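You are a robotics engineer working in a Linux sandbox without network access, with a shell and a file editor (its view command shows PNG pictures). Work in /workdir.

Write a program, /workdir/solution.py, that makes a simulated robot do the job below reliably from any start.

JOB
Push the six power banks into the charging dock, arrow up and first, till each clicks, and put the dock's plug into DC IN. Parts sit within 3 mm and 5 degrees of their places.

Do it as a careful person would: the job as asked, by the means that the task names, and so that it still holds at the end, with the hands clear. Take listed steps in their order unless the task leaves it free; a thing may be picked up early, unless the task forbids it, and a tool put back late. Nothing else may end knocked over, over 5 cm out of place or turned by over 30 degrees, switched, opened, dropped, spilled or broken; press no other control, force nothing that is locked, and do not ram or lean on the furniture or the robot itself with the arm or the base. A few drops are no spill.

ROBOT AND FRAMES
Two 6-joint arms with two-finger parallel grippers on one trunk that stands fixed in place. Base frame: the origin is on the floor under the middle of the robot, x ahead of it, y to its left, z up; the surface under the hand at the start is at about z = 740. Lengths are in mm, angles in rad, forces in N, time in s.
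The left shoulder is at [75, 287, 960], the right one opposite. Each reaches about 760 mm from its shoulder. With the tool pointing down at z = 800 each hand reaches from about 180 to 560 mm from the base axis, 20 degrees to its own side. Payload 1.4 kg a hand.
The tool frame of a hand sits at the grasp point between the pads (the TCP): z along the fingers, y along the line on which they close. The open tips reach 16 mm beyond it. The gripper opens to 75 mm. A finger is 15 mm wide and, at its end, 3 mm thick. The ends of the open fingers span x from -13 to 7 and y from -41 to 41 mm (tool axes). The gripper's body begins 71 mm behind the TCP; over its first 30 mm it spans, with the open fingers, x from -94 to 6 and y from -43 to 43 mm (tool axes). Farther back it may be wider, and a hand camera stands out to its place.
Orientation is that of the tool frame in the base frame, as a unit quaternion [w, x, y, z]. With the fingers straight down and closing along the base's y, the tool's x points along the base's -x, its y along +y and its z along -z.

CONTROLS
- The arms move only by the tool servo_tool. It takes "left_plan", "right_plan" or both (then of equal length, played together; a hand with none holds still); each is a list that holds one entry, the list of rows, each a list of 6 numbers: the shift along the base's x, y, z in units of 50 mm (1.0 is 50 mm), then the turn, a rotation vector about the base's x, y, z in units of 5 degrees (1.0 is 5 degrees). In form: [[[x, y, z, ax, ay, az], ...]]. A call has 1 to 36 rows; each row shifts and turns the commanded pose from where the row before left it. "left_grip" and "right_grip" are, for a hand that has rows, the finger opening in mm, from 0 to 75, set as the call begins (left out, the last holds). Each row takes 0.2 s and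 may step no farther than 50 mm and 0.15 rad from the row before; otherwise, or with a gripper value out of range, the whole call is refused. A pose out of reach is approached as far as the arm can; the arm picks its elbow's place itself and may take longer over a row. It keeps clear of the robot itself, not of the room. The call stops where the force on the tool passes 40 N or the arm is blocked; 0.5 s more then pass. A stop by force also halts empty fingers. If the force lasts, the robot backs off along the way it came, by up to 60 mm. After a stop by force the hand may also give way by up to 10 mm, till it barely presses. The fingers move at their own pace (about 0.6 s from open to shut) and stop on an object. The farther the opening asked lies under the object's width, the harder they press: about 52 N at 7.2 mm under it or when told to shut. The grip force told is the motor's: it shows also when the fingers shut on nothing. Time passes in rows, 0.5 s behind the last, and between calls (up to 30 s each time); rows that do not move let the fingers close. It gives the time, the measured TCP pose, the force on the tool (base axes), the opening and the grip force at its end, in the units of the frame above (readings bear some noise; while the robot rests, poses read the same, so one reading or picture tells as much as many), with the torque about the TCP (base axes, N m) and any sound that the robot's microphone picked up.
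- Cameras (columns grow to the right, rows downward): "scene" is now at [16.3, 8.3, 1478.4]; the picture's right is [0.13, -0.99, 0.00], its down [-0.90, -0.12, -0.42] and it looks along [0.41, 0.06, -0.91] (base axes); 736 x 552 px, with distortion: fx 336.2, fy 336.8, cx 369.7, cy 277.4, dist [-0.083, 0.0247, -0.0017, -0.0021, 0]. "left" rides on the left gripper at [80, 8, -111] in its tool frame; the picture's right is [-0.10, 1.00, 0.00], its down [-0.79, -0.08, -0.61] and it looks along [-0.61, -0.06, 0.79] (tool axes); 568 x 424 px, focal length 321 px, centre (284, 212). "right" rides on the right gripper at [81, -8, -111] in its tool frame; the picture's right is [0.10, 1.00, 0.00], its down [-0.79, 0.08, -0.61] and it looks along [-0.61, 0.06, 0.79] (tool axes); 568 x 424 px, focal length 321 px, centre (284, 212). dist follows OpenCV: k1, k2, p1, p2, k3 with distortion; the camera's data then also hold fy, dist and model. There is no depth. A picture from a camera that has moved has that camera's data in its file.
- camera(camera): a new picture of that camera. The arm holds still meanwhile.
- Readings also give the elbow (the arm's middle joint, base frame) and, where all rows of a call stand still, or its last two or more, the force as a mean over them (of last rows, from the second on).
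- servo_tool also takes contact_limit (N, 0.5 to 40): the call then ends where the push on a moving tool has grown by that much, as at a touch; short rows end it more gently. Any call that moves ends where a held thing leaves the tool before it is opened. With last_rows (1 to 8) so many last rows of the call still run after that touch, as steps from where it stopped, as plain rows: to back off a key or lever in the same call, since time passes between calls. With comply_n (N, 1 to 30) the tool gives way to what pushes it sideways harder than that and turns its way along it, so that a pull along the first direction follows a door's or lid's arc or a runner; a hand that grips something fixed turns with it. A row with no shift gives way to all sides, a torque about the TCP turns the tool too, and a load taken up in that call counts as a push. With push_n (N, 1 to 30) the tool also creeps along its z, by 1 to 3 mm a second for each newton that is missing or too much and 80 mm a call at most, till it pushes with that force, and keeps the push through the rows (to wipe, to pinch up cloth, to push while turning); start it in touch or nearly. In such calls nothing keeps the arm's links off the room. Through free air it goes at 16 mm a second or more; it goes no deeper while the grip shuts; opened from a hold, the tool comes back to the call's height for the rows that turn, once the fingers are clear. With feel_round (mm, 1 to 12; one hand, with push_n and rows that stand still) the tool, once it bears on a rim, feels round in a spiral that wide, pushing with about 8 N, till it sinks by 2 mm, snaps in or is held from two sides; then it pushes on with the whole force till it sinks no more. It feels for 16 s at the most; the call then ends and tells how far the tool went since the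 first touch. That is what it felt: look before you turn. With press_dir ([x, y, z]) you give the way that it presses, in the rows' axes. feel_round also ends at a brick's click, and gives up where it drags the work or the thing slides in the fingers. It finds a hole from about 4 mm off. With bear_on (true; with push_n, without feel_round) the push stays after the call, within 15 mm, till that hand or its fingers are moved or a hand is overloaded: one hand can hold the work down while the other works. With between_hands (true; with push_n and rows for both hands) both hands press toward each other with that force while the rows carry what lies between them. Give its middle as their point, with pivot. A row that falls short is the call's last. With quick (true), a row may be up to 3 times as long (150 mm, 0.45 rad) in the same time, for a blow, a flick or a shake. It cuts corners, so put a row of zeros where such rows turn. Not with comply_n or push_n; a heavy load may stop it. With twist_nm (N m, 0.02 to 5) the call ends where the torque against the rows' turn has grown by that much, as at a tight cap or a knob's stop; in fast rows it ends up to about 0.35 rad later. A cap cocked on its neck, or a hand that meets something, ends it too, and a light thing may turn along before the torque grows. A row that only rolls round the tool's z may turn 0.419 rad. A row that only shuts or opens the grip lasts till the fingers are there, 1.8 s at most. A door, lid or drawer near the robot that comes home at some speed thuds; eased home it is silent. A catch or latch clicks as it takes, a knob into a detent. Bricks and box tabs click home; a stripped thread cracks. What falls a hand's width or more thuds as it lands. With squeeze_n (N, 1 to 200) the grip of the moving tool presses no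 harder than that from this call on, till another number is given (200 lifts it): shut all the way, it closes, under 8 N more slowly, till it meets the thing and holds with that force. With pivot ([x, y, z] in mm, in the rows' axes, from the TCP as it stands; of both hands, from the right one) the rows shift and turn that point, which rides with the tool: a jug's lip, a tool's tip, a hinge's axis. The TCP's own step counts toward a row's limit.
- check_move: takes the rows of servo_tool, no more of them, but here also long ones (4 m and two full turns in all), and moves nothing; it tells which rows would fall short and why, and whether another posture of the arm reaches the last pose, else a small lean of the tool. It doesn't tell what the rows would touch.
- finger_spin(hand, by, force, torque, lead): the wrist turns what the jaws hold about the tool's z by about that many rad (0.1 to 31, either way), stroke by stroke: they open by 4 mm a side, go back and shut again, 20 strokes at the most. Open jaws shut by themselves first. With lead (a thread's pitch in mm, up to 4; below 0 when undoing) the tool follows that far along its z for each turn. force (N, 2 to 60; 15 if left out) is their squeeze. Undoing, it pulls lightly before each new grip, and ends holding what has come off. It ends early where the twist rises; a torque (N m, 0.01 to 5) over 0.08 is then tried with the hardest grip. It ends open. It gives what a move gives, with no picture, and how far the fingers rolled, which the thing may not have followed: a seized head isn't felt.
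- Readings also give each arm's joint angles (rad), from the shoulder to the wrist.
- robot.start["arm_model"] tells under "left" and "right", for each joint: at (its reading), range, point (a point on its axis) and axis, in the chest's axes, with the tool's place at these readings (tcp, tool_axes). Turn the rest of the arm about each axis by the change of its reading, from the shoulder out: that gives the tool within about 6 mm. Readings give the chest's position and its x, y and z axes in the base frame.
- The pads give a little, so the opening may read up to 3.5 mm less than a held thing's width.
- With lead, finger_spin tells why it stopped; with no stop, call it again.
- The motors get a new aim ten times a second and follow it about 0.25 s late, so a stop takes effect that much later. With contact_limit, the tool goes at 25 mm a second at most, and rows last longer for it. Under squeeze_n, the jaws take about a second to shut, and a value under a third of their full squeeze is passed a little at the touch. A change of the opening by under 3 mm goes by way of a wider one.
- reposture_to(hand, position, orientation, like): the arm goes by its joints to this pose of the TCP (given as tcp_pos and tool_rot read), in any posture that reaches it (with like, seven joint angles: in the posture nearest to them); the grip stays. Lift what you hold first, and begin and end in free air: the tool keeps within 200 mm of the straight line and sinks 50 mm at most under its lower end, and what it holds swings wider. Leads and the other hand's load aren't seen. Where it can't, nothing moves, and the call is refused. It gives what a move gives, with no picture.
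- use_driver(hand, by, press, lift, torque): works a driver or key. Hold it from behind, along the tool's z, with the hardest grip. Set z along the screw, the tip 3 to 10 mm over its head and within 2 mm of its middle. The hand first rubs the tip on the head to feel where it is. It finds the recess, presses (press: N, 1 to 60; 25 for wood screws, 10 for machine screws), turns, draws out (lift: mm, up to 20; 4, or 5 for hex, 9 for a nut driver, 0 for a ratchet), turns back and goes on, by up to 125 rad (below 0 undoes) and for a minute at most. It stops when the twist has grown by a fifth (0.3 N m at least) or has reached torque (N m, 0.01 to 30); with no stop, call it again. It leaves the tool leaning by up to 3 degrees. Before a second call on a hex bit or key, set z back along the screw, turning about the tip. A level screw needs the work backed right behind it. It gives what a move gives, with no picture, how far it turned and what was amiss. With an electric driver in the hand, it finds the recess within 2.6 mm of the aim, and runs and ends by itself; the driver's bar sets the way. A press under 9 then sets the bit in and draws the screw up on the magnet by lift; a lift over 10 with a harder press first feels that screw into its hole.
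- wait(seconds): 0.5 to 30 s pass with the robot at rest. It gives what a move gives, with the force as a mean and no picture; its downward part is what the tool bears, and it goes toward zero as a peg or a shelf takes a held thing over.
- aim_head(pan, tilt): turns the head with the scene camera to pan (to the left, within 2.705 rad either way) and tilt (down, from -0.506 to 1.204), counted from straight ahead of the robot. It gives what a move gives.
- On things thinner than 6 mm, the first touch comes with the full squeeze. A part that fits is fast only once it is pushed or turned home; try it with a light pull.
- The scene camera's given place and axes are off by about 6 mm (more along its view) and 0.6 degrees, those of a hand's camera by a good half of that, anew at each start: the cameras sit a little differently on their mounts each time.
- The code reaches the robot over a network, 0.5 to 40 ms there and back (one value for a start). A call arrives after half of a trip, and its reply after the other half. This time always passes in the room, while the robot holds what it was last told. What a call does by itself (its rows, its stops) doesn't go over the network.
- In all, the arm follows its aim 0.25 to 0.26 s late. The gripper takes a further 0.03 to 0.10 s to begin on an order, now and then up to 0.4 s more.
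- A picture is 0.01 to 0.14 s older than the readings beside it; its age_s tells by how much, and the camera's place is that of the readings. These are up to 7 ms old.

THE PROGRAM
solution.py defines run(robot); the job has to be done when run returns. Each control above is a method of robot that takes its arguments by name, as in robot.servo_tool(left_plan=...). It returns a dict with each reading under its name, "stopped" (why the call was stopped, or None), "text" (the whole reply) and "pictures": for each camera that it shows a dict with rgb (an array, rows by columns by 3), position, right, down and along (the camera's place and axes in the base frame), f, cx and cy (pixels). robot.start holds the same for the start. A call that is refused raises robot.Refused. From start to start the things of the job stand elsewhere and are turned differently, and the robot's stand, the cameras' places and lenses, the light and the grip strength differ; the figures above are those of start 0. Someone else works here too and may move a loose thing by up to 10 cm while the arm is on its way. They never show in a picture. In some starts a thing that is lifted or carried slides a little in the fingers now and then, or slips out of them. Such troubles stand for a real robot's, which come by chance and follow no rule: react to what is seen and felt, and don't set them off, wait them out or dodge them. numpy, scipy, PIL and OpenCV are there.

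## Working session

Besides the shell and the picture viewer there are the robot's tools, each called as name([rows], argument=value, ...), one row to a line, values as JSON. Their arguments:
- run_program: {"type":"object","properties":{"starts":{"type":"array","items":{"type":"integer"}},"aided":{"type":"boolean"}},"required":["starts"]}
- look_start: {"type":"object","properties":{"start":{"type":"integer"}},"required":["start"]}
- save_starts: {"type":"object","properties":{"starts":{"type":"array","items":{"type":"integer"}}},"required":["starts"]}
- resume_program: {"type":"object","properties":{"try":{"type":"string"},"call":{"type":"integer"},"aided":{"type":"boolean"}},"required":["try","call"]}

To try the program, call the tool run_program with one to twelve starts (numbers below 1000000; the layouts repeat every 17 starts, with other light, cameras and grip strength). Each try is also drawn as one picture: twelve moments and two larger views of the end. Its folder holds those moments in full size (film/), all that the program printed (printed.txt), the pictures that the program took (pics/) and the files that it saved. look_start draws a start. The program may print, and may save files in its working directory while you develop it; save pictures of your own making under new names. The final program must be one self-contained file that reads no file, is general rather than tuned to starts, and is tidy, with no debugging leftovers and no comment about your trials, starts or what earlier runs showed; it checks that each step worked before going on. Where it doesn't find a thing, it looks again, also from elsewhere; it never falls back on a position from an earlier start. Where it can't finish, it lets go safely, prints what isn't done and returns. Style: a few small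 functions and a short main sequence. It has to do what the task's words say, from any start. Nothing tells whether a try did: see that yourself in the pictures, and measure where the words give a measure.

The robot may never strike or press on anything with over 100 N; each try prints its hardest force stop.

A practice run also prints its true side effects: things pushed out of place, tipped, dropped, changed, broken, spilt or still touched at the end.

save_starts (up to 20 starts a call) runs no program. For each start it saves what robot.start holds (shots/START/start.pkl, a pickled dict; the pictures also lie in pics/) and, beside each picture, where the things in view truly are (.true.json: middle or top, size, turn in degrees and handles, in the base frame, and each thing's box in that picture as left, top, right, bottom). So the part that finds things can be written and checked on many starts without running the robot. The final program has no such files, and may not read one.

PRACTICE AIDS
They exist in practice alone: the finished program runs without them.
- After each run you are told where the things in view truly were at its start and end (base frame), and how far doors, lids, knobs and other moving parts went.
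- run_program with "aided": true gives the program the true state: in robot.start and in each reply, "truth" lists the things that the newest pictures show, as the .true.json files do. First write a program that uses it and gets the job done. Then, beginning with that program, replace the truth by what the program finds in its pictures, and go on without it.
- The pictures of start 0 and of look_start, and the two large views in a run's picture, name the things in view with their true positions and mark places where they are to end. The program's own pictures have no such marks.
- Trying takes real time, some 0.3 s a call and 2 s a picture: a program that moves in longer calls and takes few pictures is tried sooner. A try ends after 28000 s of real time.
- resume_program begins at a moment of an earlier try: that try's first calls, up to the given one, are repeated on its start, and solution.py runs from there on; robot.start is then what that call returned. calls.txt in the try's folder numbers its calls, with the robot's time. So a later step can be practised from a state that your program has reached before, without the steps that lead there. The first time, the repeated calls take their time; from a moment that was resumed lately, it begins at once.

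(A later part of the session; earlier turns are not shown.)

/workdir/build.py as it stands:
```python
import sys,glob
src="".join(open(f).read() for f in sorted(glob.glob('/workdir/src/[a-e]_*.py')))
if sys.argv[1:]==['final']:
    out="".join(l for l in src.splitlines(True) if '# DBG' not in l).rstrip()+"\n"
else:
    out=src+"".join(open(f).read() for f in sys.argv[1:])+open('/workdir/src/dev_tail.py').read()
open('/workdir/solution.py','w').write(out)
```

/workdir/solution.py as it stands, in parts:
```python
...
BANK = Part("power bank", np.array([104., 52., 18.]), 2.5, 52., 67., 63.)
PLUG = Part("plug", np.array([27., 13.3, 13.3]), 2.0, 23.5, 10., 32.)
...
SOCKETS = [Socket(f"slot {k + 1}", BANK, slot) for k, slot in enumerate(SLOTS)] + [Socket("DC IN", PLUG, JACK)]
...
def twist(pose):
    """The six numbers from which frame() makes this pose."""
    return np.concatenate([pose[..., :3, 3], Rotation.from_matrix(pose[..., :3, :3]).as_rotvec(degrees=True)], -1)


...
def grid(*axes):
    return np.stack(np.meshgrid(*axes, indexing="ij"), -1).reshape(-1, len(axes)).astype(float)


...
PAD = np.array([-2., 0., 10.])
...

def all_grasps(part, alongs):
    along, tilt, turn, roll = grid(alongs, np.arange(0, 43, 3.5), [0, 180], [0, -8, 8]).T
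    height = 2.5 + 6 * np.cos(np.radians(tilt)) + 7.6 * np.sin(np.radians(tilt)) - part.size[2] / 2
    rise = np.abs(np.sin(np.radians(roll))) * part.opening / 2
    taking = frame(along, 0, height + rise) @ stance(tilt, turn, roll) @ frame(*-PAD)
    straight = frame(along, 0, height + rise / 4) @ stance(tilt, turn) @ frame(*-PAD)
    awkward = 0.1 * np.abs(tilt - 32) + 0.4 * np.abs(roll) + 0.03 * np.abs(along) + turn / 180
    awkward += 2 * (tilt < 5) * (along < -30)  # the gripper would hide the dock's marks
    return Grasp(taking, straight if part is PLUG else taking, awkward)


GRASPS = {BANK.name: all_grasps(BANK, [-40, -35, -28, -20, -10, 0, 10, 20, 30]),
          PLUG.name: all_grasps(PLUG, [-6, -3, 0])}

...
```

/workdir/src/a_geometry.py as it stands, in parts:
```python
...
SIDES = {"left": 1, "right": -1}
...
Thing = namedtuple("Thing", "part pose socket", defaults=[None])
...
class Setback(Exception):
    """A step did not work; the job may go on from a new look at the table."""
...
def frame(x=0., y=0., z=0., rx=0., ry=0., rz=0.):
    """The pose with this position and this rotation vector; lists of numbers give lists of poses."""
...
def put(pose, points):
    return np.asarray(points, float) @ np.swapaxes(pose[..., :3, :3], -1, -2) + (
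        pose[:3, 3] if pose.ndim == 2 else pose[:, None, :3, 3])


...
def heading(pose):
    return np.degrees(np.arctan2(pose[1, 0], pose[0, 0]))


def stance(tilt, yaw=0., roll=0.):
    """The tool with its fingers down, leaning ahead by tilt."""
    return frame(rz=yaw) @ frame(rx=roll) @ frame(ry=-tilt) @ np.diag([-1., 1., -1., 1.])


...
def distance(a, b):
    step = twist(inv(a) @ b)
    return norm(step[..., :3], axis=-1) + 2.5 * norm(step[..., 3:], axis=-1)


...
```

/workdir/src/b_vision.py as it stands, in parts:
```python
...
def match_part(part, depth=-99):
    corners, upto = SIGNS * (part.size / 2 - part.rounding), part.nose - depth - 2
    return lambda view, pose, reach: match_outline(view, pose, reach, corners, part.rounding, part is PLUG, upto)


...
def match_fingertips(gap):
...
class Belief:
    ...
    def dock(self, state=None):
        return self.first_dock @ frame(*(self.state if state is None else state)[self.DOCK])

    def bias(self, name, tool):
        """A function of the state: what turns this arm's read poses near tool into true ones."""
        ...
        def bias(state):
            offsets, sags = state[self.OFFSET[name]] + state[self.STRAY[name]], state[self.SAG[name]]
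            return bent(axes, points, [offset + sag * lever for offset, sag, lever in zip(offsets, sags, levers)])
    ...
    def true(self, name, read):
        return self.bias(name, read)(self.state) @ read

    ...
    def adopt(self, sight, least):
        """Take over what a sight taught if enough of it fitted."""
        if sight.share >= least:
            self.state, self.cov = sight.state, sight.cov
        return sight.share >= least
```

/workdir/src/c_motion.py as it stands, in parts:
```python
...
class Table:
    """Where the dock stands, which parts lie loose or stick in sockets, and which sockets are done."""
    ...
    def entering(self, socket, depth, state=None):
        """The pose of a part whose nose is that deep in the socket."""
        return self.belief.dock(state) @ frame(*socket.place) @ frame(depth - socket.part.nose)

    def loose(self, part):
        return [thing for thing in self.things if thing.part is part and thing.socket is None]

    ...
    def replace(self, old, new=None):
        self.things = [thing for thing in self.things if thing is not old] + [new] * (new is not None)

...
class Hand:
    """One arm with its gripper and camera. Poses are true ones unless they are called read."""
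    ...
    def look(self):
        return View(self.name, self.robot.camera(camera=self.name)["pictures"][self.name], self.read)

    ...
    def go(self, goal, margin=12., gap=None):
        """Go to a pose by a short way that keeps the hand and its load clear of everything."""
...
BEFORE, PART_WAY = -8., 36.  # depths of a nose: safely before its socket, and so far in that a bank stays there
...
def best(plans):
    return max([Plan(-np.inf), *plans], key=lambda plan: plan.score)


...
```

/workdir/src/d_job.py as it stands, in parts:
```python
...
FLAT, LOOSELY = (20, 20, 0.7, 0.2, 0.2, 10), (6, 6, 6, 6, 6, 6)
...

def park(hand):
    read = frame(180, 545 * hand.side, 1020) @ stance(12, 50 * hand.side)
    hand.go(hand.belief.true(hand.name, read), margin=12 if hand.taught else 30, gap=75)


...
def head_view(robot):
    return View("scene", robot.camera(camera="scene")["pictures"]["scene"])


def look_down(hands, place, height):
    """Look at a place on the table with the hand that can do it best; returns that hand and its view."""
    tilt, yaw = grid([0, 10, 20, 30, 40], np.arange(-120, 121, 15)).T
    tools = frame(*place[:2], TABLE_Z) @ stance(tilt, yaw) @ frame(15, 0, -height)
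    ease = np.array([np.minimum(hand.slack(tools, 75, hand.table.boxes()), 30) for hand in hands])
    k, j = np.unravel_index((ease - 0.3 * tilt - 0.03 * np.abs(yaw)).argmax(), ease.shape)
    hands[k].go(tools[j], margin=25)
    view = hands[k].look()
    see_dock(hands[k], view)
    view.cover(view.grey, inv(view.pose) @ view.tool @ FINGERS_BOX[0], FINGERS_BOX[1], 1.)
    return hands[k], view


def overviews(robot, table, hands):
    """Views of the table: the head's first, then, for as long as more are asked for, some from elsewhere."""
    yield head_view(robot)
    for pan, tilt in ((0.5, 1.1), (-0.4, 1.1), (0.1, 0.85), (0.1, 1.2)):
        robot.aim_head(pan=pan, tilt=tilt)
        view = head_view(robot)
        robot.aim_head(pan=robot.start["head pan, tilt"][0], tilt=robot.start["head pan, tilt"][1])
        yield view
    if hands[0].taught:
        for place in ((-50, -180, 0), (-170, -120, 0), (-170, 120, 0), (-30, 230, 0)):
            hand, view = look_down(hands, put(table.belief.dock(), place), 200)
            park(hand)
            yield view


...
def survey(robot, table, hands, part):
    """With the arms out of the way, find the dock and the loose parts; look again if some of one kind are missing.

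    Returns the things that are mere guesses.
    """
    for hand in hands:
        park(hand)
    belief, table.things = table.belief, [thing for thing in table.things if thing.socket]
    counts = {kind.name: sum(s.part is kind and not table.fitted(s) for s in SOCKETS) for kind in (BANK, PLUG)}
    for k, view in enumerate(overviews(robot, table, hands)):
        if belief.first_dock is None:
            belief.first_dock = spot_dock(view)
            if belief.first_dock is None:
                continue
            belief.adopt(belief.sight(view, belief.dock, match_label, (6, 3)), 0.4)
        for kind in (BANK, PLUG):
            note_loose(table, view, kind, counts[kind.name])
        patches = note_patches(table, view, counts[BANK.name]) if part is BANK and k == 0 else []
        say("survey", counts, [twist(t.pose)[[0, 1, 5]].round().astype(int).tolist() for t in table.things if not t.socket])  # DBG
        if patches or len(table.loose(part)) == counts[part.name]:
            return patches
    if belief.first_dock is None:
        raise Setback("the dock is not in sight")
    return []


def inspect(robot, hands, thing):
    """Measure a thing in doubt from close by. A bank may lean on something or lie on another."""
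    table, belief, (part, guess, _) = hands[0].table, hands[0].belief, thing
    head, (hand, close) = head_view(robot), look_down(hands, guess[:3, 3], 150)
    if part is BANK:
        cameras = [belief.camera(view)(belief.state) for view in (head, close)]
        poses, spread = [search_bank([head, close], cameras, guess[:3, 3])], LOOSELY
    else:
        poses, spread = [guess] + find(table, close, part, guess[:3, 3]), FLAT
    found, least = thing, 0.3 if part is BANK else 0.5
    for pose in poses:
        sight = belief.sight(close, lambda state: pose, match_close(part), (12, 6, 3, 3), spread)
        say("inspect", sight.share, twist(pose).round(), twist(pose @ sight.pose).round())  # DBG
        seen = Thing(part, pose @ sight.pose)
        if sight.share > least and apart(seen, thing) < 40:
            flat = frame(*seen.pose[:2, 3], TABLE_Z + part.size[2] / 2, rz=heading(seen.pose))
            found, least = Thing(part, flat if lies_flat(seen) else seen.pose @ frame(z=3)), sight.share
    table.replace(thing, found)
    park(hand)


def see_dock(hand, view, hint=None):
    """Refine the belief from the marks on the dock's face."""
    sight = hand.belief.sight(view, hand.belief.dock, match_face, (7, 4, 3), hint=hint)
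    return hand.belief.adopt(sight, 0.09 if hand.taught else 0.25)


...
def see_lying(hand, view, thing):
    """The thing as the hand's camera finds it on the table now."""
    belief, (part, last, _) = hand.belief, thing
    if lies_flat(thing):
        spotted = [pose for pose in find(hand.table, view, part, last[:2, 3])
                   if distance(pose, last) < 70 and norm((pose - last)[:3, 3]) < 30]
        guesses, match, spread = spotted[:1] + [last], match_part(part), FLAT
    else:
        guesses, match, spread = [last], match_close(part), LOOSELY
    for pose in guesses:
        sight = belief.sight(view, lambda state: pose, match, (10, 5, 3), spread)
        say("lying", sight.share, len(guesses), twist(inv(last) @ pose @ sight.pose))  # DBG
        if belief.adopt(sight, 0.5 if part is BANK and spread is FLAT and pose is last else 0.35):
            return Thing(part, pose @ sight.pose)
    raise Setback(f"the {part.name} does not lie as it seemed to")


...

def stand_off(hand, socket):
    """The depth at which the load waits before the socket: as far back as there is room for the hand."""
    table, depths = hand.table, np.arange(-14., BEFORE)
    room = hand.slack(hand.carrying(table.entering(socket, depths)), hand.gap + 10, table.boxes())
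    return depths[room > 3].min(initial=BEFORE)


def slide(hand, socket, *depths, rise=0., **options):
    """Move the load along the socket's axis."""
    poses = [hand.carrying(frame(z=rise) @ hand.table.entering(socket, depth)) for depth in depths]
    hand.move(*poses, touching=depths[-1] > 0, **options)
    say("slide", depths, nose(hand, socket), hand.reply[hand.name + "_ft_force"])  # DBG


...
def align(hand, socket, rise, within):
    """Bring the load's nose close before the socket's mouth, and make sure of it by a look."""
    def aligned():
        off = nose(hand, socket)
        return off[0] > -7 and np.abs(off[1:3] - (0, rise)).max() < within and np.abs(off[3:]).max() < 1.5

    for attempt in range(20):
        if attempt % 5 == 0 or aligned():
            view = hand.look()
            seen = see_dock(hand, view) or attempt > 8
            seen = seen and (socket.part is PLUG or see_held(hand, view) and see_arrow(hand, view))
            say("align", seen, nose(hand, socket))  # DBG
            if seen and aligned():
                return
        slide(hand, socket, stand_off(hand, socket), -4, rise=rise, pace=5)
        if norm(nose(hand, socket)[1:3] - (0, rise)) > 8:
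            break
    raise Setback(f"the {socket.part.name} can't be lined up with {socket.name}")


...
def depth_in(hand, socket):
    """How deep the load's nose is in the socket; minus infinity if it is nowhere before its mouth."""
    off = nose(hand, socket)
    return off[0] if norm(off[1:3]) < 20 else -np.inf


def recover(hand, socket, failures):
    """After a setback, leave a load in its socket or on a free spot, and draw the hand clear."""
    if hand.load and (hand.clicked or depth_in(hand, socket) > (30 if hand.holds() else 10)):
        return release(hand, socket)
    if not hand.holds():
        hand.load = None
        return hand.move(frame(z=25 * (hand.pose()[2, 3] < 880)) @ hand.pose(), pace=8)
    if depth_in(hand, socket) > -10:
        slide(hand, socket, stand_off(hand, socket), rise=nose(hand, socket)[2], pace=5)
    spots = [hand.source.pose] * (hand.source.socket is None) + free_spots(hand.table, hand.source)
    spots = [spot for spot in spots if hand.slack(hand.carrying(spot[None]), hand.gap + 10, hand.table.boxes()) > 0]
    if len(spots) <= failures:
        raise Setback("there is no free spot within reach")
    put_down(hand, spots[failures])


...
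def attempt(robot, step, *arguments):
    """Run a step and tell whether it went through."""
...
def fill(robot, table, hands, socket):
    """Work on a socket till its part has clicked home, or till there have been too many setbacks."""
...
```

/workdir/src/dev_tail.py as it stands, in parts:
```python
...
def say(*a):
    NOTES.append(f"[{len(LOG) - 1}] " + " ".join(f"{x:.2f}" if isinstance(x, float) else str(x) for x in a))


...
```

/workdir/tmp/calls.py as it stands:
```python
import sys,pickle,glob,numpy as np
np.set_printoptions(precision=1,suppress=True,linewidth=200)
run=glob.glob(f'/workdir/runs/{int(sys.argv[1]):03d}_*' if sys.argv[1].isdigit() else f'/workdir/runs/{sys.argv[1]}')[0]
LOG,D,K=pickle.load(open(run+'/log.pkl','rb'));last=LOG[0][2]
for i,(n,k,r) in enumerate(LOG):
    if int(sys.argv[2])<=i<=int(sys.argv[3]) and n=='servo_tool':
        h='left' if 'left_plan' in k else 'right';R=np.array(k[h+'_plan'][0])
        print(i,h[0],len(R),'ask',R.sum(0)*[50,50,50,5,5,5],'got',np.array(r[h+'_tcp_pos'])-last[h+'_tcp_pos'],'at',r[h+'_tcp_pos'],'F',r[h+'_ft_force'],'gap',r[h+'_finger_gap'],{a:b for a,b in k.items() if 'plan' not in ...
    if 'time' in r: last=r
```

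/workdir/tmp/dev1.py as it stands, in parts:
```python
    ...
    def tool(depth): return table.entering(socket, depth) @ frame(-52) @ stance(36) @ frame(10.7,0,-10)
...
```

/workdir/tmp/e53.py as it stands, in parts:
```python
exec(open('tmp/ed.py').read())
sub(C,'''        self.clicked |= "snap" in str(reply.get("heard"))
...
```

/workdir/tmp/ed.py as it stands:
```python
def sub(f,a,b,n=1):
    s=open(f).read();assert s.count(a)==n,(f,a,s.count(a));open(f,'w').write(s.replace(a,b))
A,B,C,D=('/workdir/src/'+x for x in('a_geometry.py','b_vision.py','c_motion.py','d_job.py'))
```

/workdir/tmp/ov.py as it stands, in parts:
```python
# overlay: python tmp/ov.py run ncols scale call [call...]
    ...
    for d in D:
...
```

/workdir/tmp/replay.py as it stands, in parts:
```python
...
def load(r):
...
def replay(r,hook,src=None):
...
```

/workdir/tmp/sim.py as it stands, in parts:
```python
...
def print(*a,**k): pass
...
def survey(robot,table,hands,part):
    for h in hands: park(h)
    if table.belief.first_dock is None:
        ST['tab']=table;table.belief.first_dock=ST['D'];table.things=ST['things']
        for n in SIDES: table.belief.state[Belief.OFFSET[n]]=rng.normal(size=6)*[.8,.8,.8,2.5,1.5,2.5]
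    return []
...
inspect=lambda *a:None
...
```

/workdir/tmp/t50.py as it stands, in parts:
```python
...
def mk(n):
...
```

View /workdir/tmp/a.png

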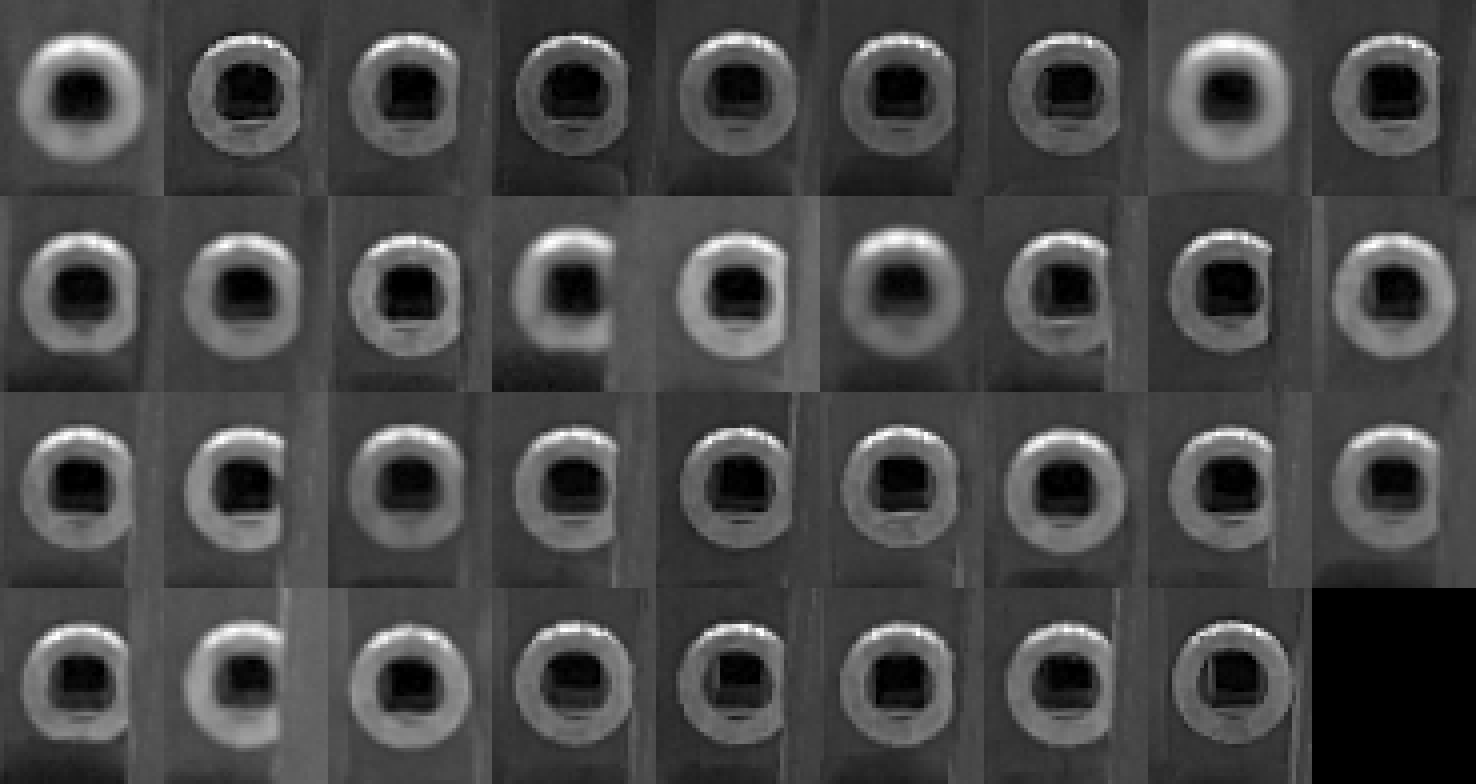

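```bash
cd /workdir && python - <<'E'
exec(open('tmp/ed.py').read())
sub(D,'''    table.replace(thing, found)
    park(hand)
''','''    table.replace(thing, found)
''')
sub(D,'''    head, (hand, close) = head_view(robot), look_down(hands, guess[:3, 3], 150)
''','''    head, close = head_view(robot), look_down(hands, guess[:3, 3], 150)
''')
sub(D,'''    """Look at a place on the table with the hand that can do it best; returns that hand and its view."""
''','''    """A view of a place on the table, from the hand that can do it best."""
''')
sub(D,'''    return hands[k], view
''','''    return view
''')
sub(D,'''            hand, view = look_down(hands, put(table.belief.dock(), place), 200)
            park(hand)
            yield view
''','''            view = look_down(hands, put(table.belief.dock(), place), 200)
            park(*hands)
            yield view
''')
sub(D,'''def park(hand):
    read = frame(180, 545 * hand.side, 1020) @ stance(12, 50 * hand.side)
    hand.go(hand.belief.true(hand.name, read), margin=12 if hand.taught else 30, gap=75)
''','''def park(*hands):
    """Bring hands out to their sides, open, where they are clear of everything and hide nothing."""
    for hand in hands:
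        read = frame(180, 545 * hand.side, 1020) @ stance(12, 50 * hand.side)
        if distance(hand.read, read) > 12 or hand.gap < 70:
            hand.go(hand.belief.true(hand.name, read), margin=12 if hand.taught else 30, gap=75)
''')
sub(D,'''    for hand in hands:
        park(hand)
    belief, table.things''','''    park(*hands)
    belief, table.things''')
sub(D,'''                inspect(robot, hands, thing)
''','''                attempt(robot, inspect, robot, hands, thing)
                park(*hands)
''')
sub(D,'''    for hand in hands:
        if hand is not plan.hand:
            park(hand)
    return plan
''','''    park(*(hand for hand in hands if hand is not plan.hand))
    return plan
''')
E
sed -i 's/    for h in hands: park(h)/    park(*hands)/' tmp/sim.py; python tmp/sim.py 2 1 6 && python build.py && cp -r src tmp/src_bak8
```

```text
1 36s rt23 rows1049 hi158 det363 own9 l4/a-40t28rB> l11/a-35t42 l9/a-10t38 l8/a-35t42+ l11/a-35t42 l12/a-40t32 l10/a-40t24 l10/a-10t32 l9/a-40t32+ DRAGl[621. 120.] l12/a-3t42
6 23s rt15 rows860 hi105 det206 own10 l11/a-40t38 l11/a-40t38 r11/a-35t42 l12/a-40t32 l12/a-40t32 r12/a-35t35 r12/a-6t38
```

```bash
cd /workdir && python - <<'E'
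exec(open('tmp/ed.py').read())
sub(C,'''def all_grasps(part, alongs):
    along, tilt, turn, roll = grid(alongs, np.arange(0, 43, 3.5), [0, 180], [0, -8, 8]).T
''','''def all_grasps(part, alongs, skews):
    along, skew, tilt, turn, roll = grid(alongs, skews, np.arange(0, 43, 3.5), [0, 180], [0, -8, 8]).T
''')
sub(C,'''stance(tilt, turn, roll) @ frame(*-PAD)''','''stance(tilt, turn + skew, roll) @ frame(*-PAD)''')
sub(C,'''0.4 * np.abs(roll) + 0.03''','''0.4 * np.abs(roll) + 0.3 * np.abs(skew) + 0.03''')
sub(C,'''all_grasps(BANK, [-40, -35, -28, -20, -10, 0, 10, 20, 30])''','''all_grasps(BANK, [-40, -35, -28, -20, -10, 0, 10, 20, 30], [0])''')
sub(C,'''all_grasps(PLUG, [-6, -3, 0])''','''all_grasps(PLUG, [-6, -3, 0], [0, -15, 15])''')
E
python tmp/sim.py 2 1; cat > tmp/dev7.py <<'E'


_g = GRASPS[PLUG.name]
GRASPS[PLUG.name] = _g._replace(awkward=_g.awkward - 6 * (np.abs(twist(inv(_g.taking) @ _g.holding)[:, 3:]).sum(1) > 14))
SOCKETS[:] = SOCKETS[-1:]
E
python build.py tmp/dev7.py; grep -n "counts = " solution.py
```

```text
1 32s rt20 rows947 hi158 det363 own9 l4/a-40t28rB> l11/a-35t42 l9/a-10t38 l8/a-35t42+ l11/a-35t42 l12/a-40t32 l10/a-40t24 l10/a-10t32 l9/a-40t32+ l4/a-3t40r
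1026:    counts = {kind.name: sum(s.part is kind and not table.fitted(s) for s in SOCKETS) for kind in (BANK, PLUG)}
```

```bash
cd /workdir && cat > tmp/dev7.py <<'E'


_g = GRASPS[PLUG.name]
_skewed = np.abs(np.array([heading(t @ inv(stance(0)) @ frame(ry=0)) for t in _g.taking])) 
_sk = grid([-6, -3, 0], [0, -15, 15], np.arange(0, 43, 3.5), [0, 180], [0, -8, 8])[:, 1]
GRASPS[PLUG.name] = _g._replace(awkward=_g.awkward - 6 * (_sk != 0))


def dev_run(robot):
    table = Table()
    hands = [Hand(robot, name, table) for name in SIDES]
    all_sockets = SOCKETS[:]
    SOCKETS[:] = SOCKETS[-1:]
    survey(robot, table, hands, PLUG)
    SOCKETS[:] = all_sockets
    for s in SOCKETS[:6]:
        table.things.append(Thing(BANK, table.entering(s, 67), s))
    ready = [hand for hand in hands if attempt(robot, teach, hand)]
    fill(robot, table, ready, SOCKETS[-1])
    park(*hands)
    print(table.done)
E
python build.py tmp/dev7.py; grep -n "PLAN DC IN" runs/030_start18[0-9]/notes.txt | cut -c1-60; sed -n 198,203p runs/030_start188/calls.txt | cut -c1-150
```

```text
runs/030_start180/notes.txt:139:[189] PLAN DC IN right 12.17
runs/030_start181/notes.txt:145:[208] PLAN DC IN right 12.17
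runs/030_start182/notes.txt:137:[191] PLAN DC IN right 12.17
runs/030_start183/notes.txt:127:[167] PLAN DC IN right 12.17
runs/030_start184/notes.txt:122:[172] PLAN DC IN right 12.17
runs/030_start185/notes.txt:127:[178] PLAN DC IN right 12.17
runs/030_start186/notes.txt:120:[164] PLAN DC IN right 12.17
runs/030_start187/notes.txt:184:[242] PLAN DC IN right 12.17
runs/030_start187/notes.txt:293:[365] PLAN DC IN right 8.67 
runs/030_start188/notes.txt:138:[200] PLAN DC IN left 11.91 
runs/030_start188/notes.txt:148:[219] PLAN DC IN left 5.25 [
runs/030_start188/notes.txt:158:[238] PLAN DC IN left 4.07 [
runs/030_start188/notes.txt:165:[250] PLAN DC IN left 7.41 [
runs/030_start188/notes.txt:172:[262] PLAN DC IN left 0.08 [
runs/030_start189/notes.txt:180:[232] PLAN DC IN right 12.17
198 434.2 s servo_tool
199 435.2 s servo_tool
200 435.2 s camera
201 437.6 s servo_tool
202 444.3 s servo_tool
203 444.3 s camera
```

resume_program(try="030_start188", call=199)

```text
start 188: the program ran to its end; ended at 646 s after 95 calls; force stops 1, the hardest at 44 N; side effects: none; picture: runs/031_start188/film.png
truly, at the start (base frame, mm): rental power bank middle [393.0, 520.0, 749.0], turned -19.0 degrees; rental power bank middle [291.0, 556.0, 749.0], turned -41.0 degrees; rental power bank middle [348.0, 308.0, 749.0], turned -35.0 degrees; rental power bank middle [292.0, 435.0, 749.0], turned -47.0 degrees; rental power bank middle [541.0, 160.0, 749.0], turned 35.0 degrees; rental power bank middle [502.0, 61.0, 749.0], turned -109.0 degrees; dock plug middle [657.0, 108.0, 747.0], turned -49.0 degrees
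truly, at the end (base frame, mm): rental power bank middle [494.0, 313.0, 774.0], turned -45.0 degrees; rental power bank middle [291.0, 556.0, 749.0], turned -41.0 degrees; rental power bank middle [292.0, 435.0, 749.0], turned -47.0 degrees; rental power bank middle [417.0, 347.0, 821.0], turned -45.0 degrees; rental power bank middle [541.0, 249.0, 773.0], turned -44.0 degrees; dock plug middle [578.0, 193.0, 799.0], turned -43.0 degrees
advance: there is no room for the hand at the plug
advance: the plug can't be lined up with DC IN
recover: the left arm was stopped: stopped in row 6 (left hand): the force on the tool passed its limit at 44 N (the readings are from after the stop); the commanded pose is now the measured one
{'DC IN'}
```

```bash
cd /workdir && cut -c1-170 runs/031_start188/notes.txt
```

```text
[2] survey {'power bank': 0, 'plug': 1} [[666, 113, 26]]
[15] survey {'power bank': 0, 'plug': 1} [[660, 112, 25]]
[15] PLAN DC IN left 13.67 [660. 112.  25.] grasp [ -6.   0.   5.  -5. -38. -14.] False
[18] lying 0.90 2 [-1.09 -3.43  0.02 -0.   -0.   16.6 ]
[20] lying 0.79 2 [-1.01  1.04 -0.05 -0.    0.   -0.3 ]
[20] SETBACK advance there is no room for the hand at the plug 
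[24] survey {'power bank': 0, 'plug': 1} [[659, 111, 26]]
[27] inspect 0.89 [659. 111. 747.   0.  -0.  26.] [658. 111. 747.  -0.   0.  40.]
[27] inspect 0.31 [695.  -7. 747.   0.   0.  30.] [694.  -5. 747.   0.  -0.  28.]
[27] inspect 0.32 [ 603.   67.  747.   -0.   -0. -132.] [ 600.   69.  747.   -0.   -0. -121.]
[27] inspect 0.89 [651. 115. 747.   0.   0.  24.] [658. 111. 747.  -0.   0.  39.]
[27] inspect 0.33 [657. -17. 747.   0.   0. 180.] [665. -15. 747.  -0.   0. 177.]
[27] inspect 0.00 [605.   7. 747.   0.   0. 138.] [605.   7. 747.   0.   0. 138.]
[28] PLAN DC IN left 11.91 [658. 111.  40.] grasp [ -3.   0.   5.  -5. -42. -14.] False
[31] lying 0.40 2 [  2.82   2.94  -0.05  -0.     0.   -15.19]
[33] down [-1.06  0.19 -0.39 -0.05 -0.28  0.06]
[34] gap 12.80
[36] held 0.43 -40 [-1.25 -0.14  0.96  0.16  1.53  0.31]
[38] align True [-15.23  -1.35 -11.24  -0.1    0.23  -0.19]
[39] slide (np.float64(-14.0), -4) [-6.2   0.92 -0.48  0.26  0.4  -0.12] [1.0, -2.9, 0.1]
[40] slide (np.float64(-14.0), -4) [-5.86 -0.44  0.56 -0.06  0.55 -0.15] [-3.1, -1.0, -0.3]
[41] align True [-8.21 -2.06  0.15 -0.19  0.75 -0.46]
[42] slide (np.float64(-14.0), -4) [-5.74  1.76 -0.24  0.24  0.38 -0.11] [-5.1, -1.0, 2.8]
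[43] slide (np.float64(-14.0), -4) [-4.84  1.65  0.21  0.81  0.08 -0.05] [-6.0, -0.8, 1.0]
[44] slide (np.float64(-14.0), -4) [-4.52  1.84  0.06  0.41  0.28 -0.12] [-7.3, -2.3, 2.1]
[45] align True [-5.97  1.54 -0.25  0.5   0.42 -0.3 ]
[46] slide (np.float64(-14.0), -4) [-5.24  1.57 -0.07  0.53  0.32 -0.08] [-8.9, -0.6, 1.5]
[47] slide (np.float64(-14.0), -4) [-3.88  2.09  0.21  0.45  0.21  0.04] [-10.1, 0.6, 0.9]
[48] slide (np.float64(-14.0), -4) [-3.49  1.97  0.14  0.59  0.01 -0.1 ] [-9.1, -1.1, 1.2]
[49] slide (np.float64(-14.0), -4) [-3.86  1.4   0.4   0.34 -0.08  0.1 ] [-9.9, -0.2, 0.5]
[50] slide (np.float64(-14.0), -4) [-3.77  1.41  0.41  0.14 -0.22  0.47] [-8.9, 0.1, 0.7]
[51] align True [-4.72  1.63 -0.39  0.3  -0.08  0.32]
[52] slide (np.float64(-14.0), -4) [-4.5   1.32 -0.18  0.38  0.44  0.02] [-9.5, 0.2, -0.6]
[53] slide (np.float64(-14.0), -4) [-4.33  1.31  0.01  0.16  0.11 -0.08] [-8.1, 2.0, -1.9]
[54] slide (np.float64(-14.0), -4) [-3.98  1.22  0.08  0.2  -0.33  0.01] [-9.9, 0.8, -0.1]
[55] slide (np.float64(-14.0), -4) [-4.13  0.95  0.52  0.04  0.5  -0.02] [-9.5, 0.8, -2.2]
[56] slide (np.float64(-14.0), -4) [-4.13  0.88  0.47  0.64  0.1   0.01] [-9.0, 1.1, -1.9]
[57] align True [-4.97  1.2  -0.51  0.84  0.24 -0.12]
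[58] slide (np.float64(-14.0), -4) [-4.34  1.22 -0.22 -0.07 -0.14  0.07] [-4.9, -1.0, -0.9]
[59] slide (np.float64(-14.0), -4) [-4.5   0.74  0.3   0.2   0.58 -0.21] [-10.2, 2.3, -3.6]
[60] align True [-4.95  1.07 -0.46  0.34  0.67 -0.29]
[61] slide (np.float64(-14.0), -4) [-4.45  1.04 -0.36  0.38  0.15 -0.01] [-10.1, 2.2, -2.1]
[62] slide (np.float64(-14.0), -4) [-4.27  0.76 -0.02  0.52  0.05 -0.13] [-11.8, 1.4, -2.8]
[63] slide (np.float64(-14.0), -4) [-4.21  0.61  0.78 -0.12  0.23  0.26] [-2.1, -2.2, -2.1]
[63] SETBACK advance the plug can't be lined up with DC IN 
[64] slide (np.float64(-14.0),) [-7.83 -1.83  1.25 -1.01 -1.39  0.64] [2.4, 1.3, -7.2]
[65] STOP stopped in row 6 (left hand): the force on the tool passed its limit at 44 N (the readings are from after the 
[65] SETBACK recover the left arm was stopped: stopped in row 6 (left hand): the force on the tool passed its limit at 44 N (the readings are from after the stop); the co
[66] slide (np.float64(-14.0),) [-7.59 -1.34 -5.66 -0.88 -1.37  0.6 ] [4.5, 1.1, 0.0]
[68] held 0.52 -40 [-8.85  1.22  4.05  0.49 -9.96  3.1 ]
[69] STOP stopped in row 10 (left hand): the force on the tool changed by as much as was asked; the commanded pose now l
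[74] survey {'power bank': 0, 'plug': 1} [[577, 117, 54]]
[74] PLAN DC IN left 11.17 [577. 117.  54.] grasp [ -6.   0.   5.   0. -38.   0.] False
[77] lying 0.78 2 [-0.38 -1.    0.07  0.   -0.   -0.58]
[79] lying 0.88 2 [ 0.81 -0.44 -0.25 -0.01  0.01  0.25]
[81] down [-0.96  0.11 -0.38 -0.04 -0.21  0.02]
[82] gap 12.90
[84] held 0.61 0 [ 3.99 -2.15 -3.51 -0.12 -1.28 -2.41]
[86] align True [-13.24   0.76 -11.53   0.13   0.17   0.36]
[87] slide (np.float64(-14.0), -4) [-5.64 -2.08  4.02 -0.51  0.18 -0.23] [0.6, -2.3, -1.3]
[88] slide (np.float64(-14.0), -4) [-3.99  0.65  0.68 -0.01 -0.05 -0.05] [-3.8, 2.0, 0.3]
[89] align True [-4.6  -0.17  0.85 -0.15 -0.04 -0.08]
[90] slide (5,) [ 2.64 -1.91 -0.03 -0.04  0.74 -0.05] [-3.9, 2.1, -0.5]
[91] HEARD snap
[91] press 10 [ 9.06 -2.62 -0.18 -0.22  1.01 -0.16] [-3.7, 1.5, 1.1] 
[92] press 13 [10.85 -1.79 -0.36  0.58  1.92 -0.55] [-4.4, 0.5, 1.3] 
```

View /workdir/runs/031_start188/film.png

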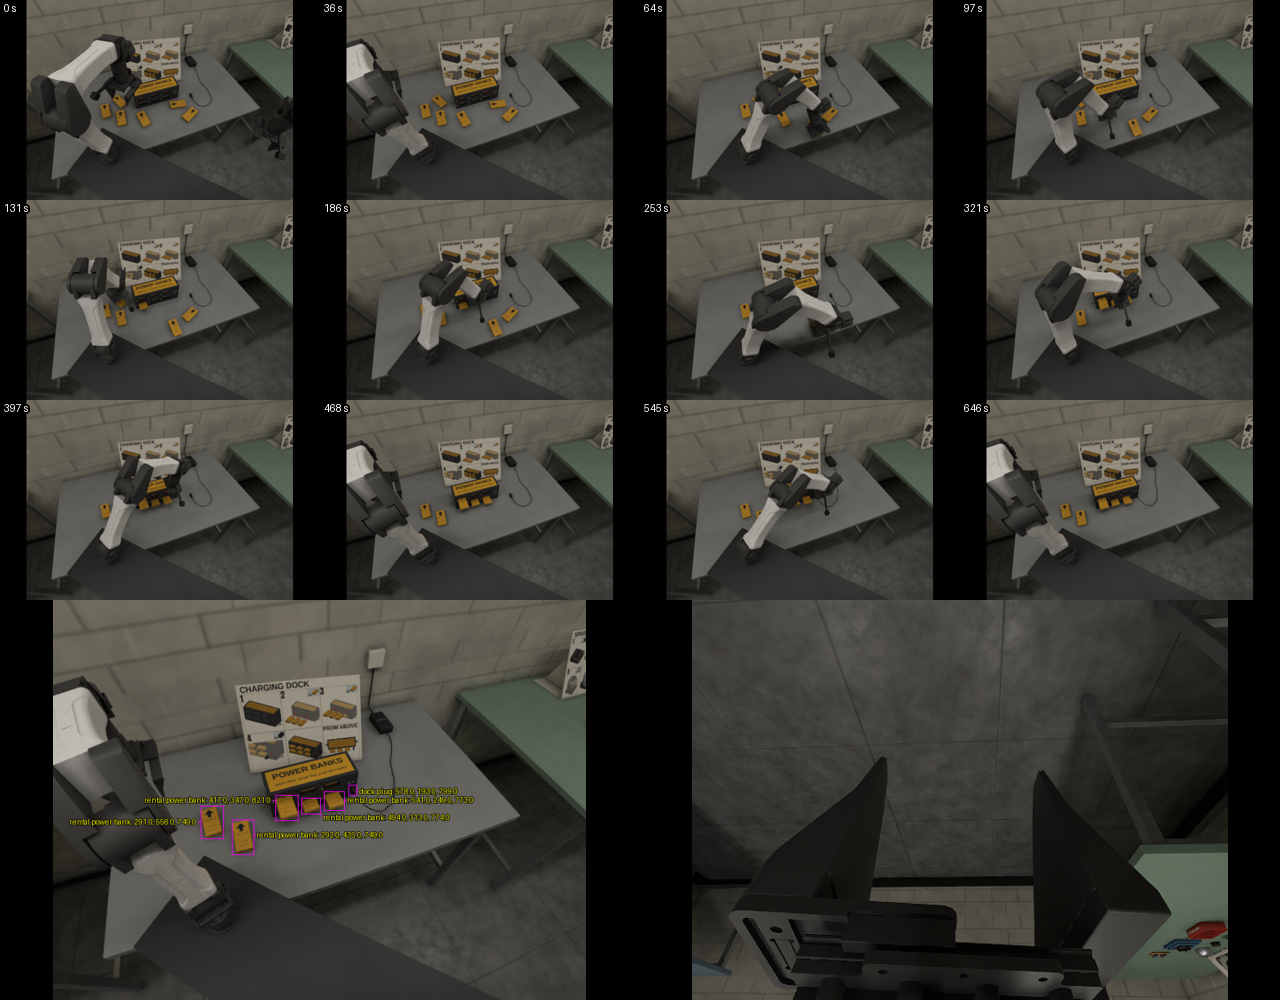

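```bash
cd /workdir && ls runs/031_start188/pics | head -3; python tmp/ov.py 031_start188 3 0.85 31 36 38 41 45 60 68 84 86; python tmp/calls.py 031_start188 62 70
```

```text
236_scene.json
236_scene.png
238_left.json
62 l 6 ask [ 1.  -0.4  1.3 -0.2 -0.4  0. ] got [ 0.1 -0.1  0.1] at [561.9, 177.8, 804.4] F [-11.8, 1.4, -2.8] gap 12.8 {}  t 558.4
63 l 6 ask [ 0.7 -0.4  1.  -0.3 -0.4  0.1] got [ 0.1 -0.2  0.8] at [562.0, 177.6, 805.2] F [-2.1, -2.2, -2.1] gap 12.8 {}  t 560.1
64 l 3 ask [-6.7 -7.3 -0.2  0.3 -0.  -0.2] got [-1.  -4.5 -0.8] at [561.0, 173.1, 804.4] F [2.4, 1.3, -7.2] gap 12.8 {}  t 561.3
65 l 7 ask [ 86.9 -65.6 -27.   -0.3   0.7 -22.1] got [-3.1 11.1 -5.8] at [557.9, 184.2, 798.6] F [4.6, -3.3, 2.1] gap 12.8 {} stopped in row 6 (left hand): the force on the tool passed its limit a t 564.0
66 l 5 ask [ -2.9 -14.    0.3 -14.2 -13.6  11.6] got [  2.6 -10.7  -1.4] at [560.5, 173.5, 797.2] F [4.5, 1.1, 0.0] gap 12.8 {}  t 565.5
67 l 6 ask [ -5.6 -77.  -22.7  -0.2   2.   -0.3] got [ -6.2 -85.3 -24.3] at [554.3, 88.2, 772.9] F [-5.7, 4.6, 1.4] gap 12.9 {}  t 568.6
69 l 10 ask [  7.7  14.3 -25.6  -5.7   6.5  -2.4] got [  8.1  14.2 -15.9] at [562.4, 102.4, 757.0] F [-0.3, 0.3, 0.7] gap 12.9 {'contact_limit': 10} stopped in row 10 (left hand): the force on the tool changed by as muc t 573.4
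70 l 4 ask [ 0.  0.  0.  0. -0.  0.] got [ 0.  -0.1 -0.5] at [562.4, 102.3, 756.5] F [-5.1, 1.2, 1.1] gap 26.7 {'left_grip': 26.3}  t 574.9
```

View /workdir/tmp/a.png

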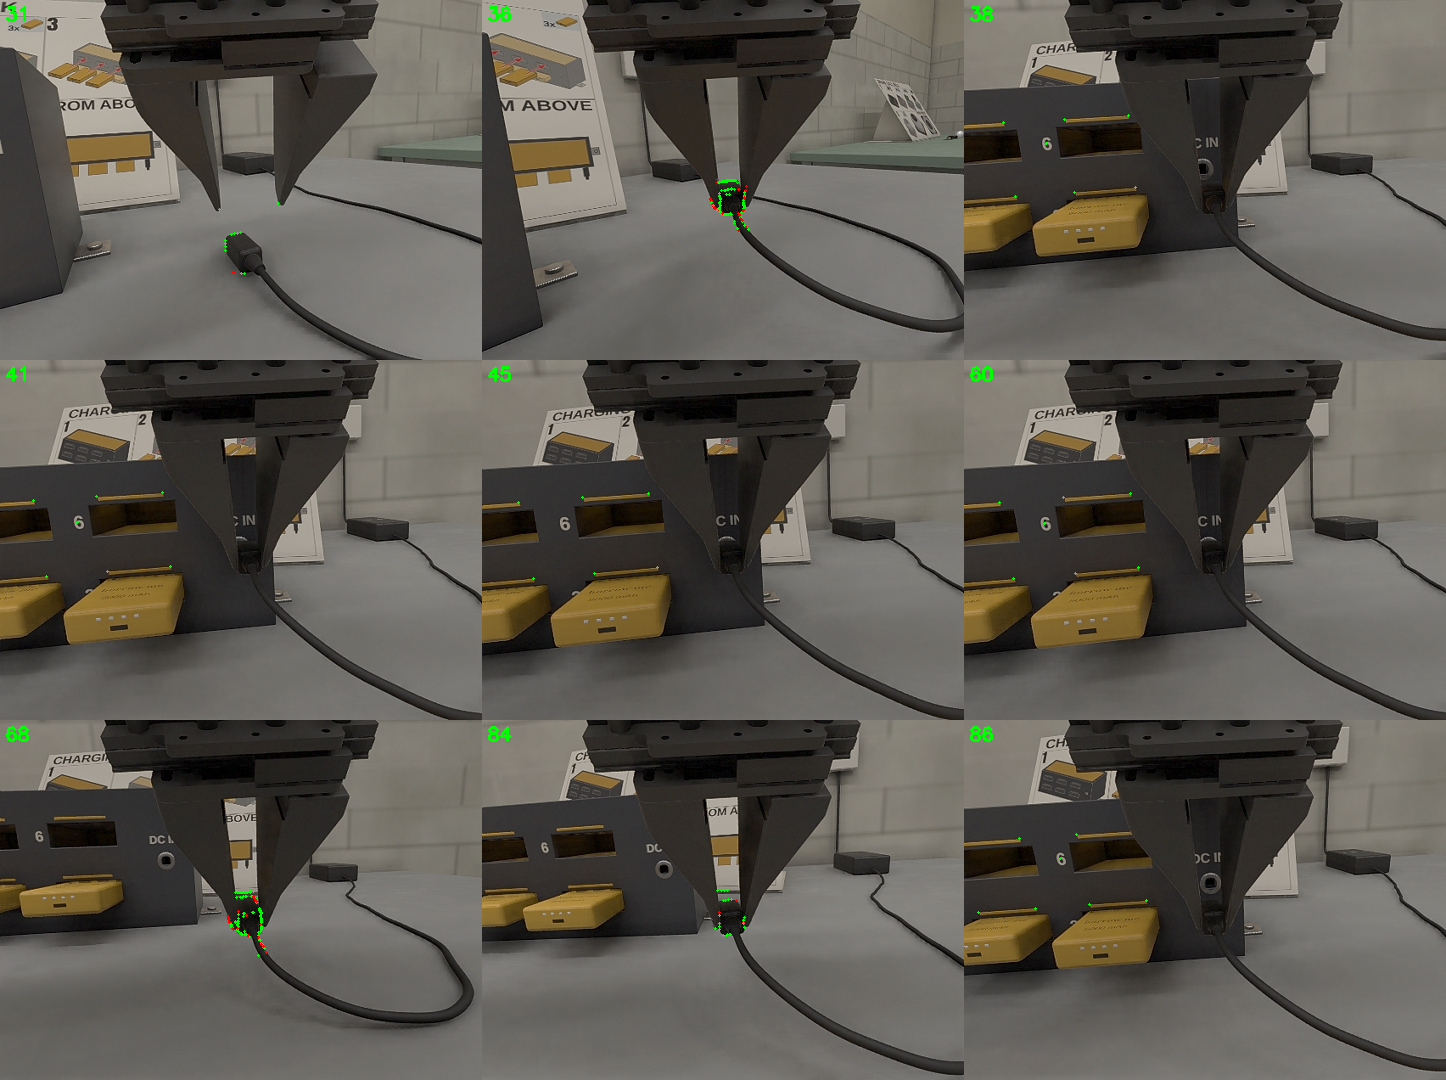

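```bash
cd /workdir && python - <<'E'
exec(open('tmp/ed.py').read())
sub(D,'''    for pose in guesses:
        sight = belief.sight(view, lambda state: pose, match, (10, 5, 3), spread)
        say("lying", sight.share, len(guesses), twist(inv(last) @ pose @ sight.pose))  # DBG
        if belief.adopt(sight, 0.5 if part is BANK and spread is FLAT and pose is last else 0.35):
            return Thing(part, pose @ sight.pose)
    raise Setback(f"the {part.name} does not lie as it seemed to")
''','''    sights = [(pose, belief.sight(view, lambda state: pose, match, (10, 5, 3), spread)) for pose in guesses]
    pose, sight = max(sights, key=lambda pair: pair[1].share)
    say("lying", [round(s.share, 2) for _, s in sights], twist(inv(last) @ pose @ sight.pose))  # DBG
    if not belief.adopt(sight, 0.5 if part is BANK and spread is FLAT and len(guesses) == 1 else 0.35):
        raise Setback(f"the {part.name} does not lie as it seemed to")
    return Thing(part, pose @ sight.pose)
''')
sub(D,'''def stand_off(hand, socket):
    """The depth at which the load waits before the socket: as far back as there is room for the hand."""
    table, depths = hand.table, np.arange(-14., BEFORE)
''','''def stand_off(hand, socket, most=14.):
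    """The depth at which the load waits before the socket: as far back as there is room for the hand."""
    table, depths = hand.table, np.arange(-most, BEFORE)
''')
sub(D,'''    if depth_in(hand, socket) > -10:
        slide(hand, socket, stand_off(hand, socket), rise=''','''    if depth_in(hand, socket) > -16:
        slide(hand, socket, stand_off(hand, socket, 30.), rise=''')
sub(D,'''    """Bring the load's nose close before the socket's mouth, and make sure of it by a look."""
''','''    """Bring the load's nose close before the socket's mouth and check by a look; in time, less exact will do."""
''')
sub(D,'''        slide(hand, socket, stand_off(hand, socket), -4, rise=rise, pace=5)
''','''        slide(hand, socket, stand_off(hand, socket), -4, rise=rise, pace=5)
        within += 0.1 * (attempt > 3)
''')
E
cat > tmp/t55.py <<'E'
import sys;sys.path.insert(0,'tmp')
from replay import *
def hook(n,name,g,loc):
    if n==31:
        t=loc['table'];h=loc['hand'];th=loc['thing']
        pickle.dump({31:dict(belief=copy.deepcopy(t.belief.__dict__),things=[(x.part.name,x.pose,x.socket and x.socket.name) for x in t.things],reads={h.name:h.read for h in loc['hands']+[h]*0}|{'right':h.read},pic=load('031_start188')[1][31][2]['pictures']['left'])},open('tmp/p31.pkl','wb'));raise Halt
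replay('031_start188',hook)
E
python tmp/t55.py; cat > tmp/t56.py <<'E'
exec(open('tmp/t50.py').read().split("if __name__")[0]);O=pickle.load(open('tmp/p31.pkl','rb'));say=print
t,hs,v=mk(31);h=hs[0];tool=t.belief.bias('left',h.read)
t.belief.adopt(t.belief.sight(v, lambda state: tool(state) @ h.read, match_fingertips(31.8), (24, 4)), 1);see_dock(h,v)
th=t.loose(PLUG)[0];see_lying(h,v,th)
for reaches in ((10,5,3),(16,10,5,3),(20,12,6,3,3)):
  for rz in (0,-15,15):
    s=t.belief.sight(v,lambda st:th.pose@frame(rz=rz),match_part(PLUG),reaches,FLAT);print(reaches,rz,round(s.share,2),twist(frame(rz=rz)@s.pose))
E
python tmp/t56.py
```

```text
advance: there is no room for the hand at the plug
lying [np.float64(0.4), np.float64(0.89)] [ 2.   0.1 -0.1  0.  -0.   1.5]
(10, 5, 3) 0 0.89 [ 1.8 -0.  -0.   0.  -0.   1.5]
(10, 5, 3) -15 0.89 [ 1.4 -0.1  0.   0.  -0.   1.2]
(10, 5, 3) 15 0.89 [ 2.2  0.1 -0.1 -0.  -0.   1.7]
(16, 10, 5, 3) 0 0.89 [ 1.8 -0.  -0.   0.  -0.   1.5]
(16, 10, 5, 3) -15 0.93 [ 1.5 -0.1 -0.   0.  -0.   1.4]
(16, 10, 5, 3) 15 0.93 [ 2.1  0.2 -0.   0.  -0.   1.7]
(20, 12, 6, 3, 3) 0 0.93 [ 1.8  0.  -0.   0.  -0.   1.5]
(20, 12, 6, 3, 3) -15 0.93 [ 1.5 -0.1 -0.   0.  -0.   1.4]
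(20, 12, 6, 3, 3) 15 0.93 [ 2.1  0.2 -0.   0.  -0.   1.6]
```

```bash
cd /workdir && python tmp/sim.py 3 1 && python build.py && rm -rf tmp/src_bak8 && cp -r src tmp/src_bak8
```

```text
1 51s rt35 rows1005 hi107 det406 own9 l4/a-40t28rB> l11/a-35t42 l9/a-10t38 l8/a-35t42+ l11/a-35t42 l12/a-40t32 l7/a-28t7 l9/a-40t32+ l6/a-28t7 l9/a-40t32+ l4/a-6t36r
```

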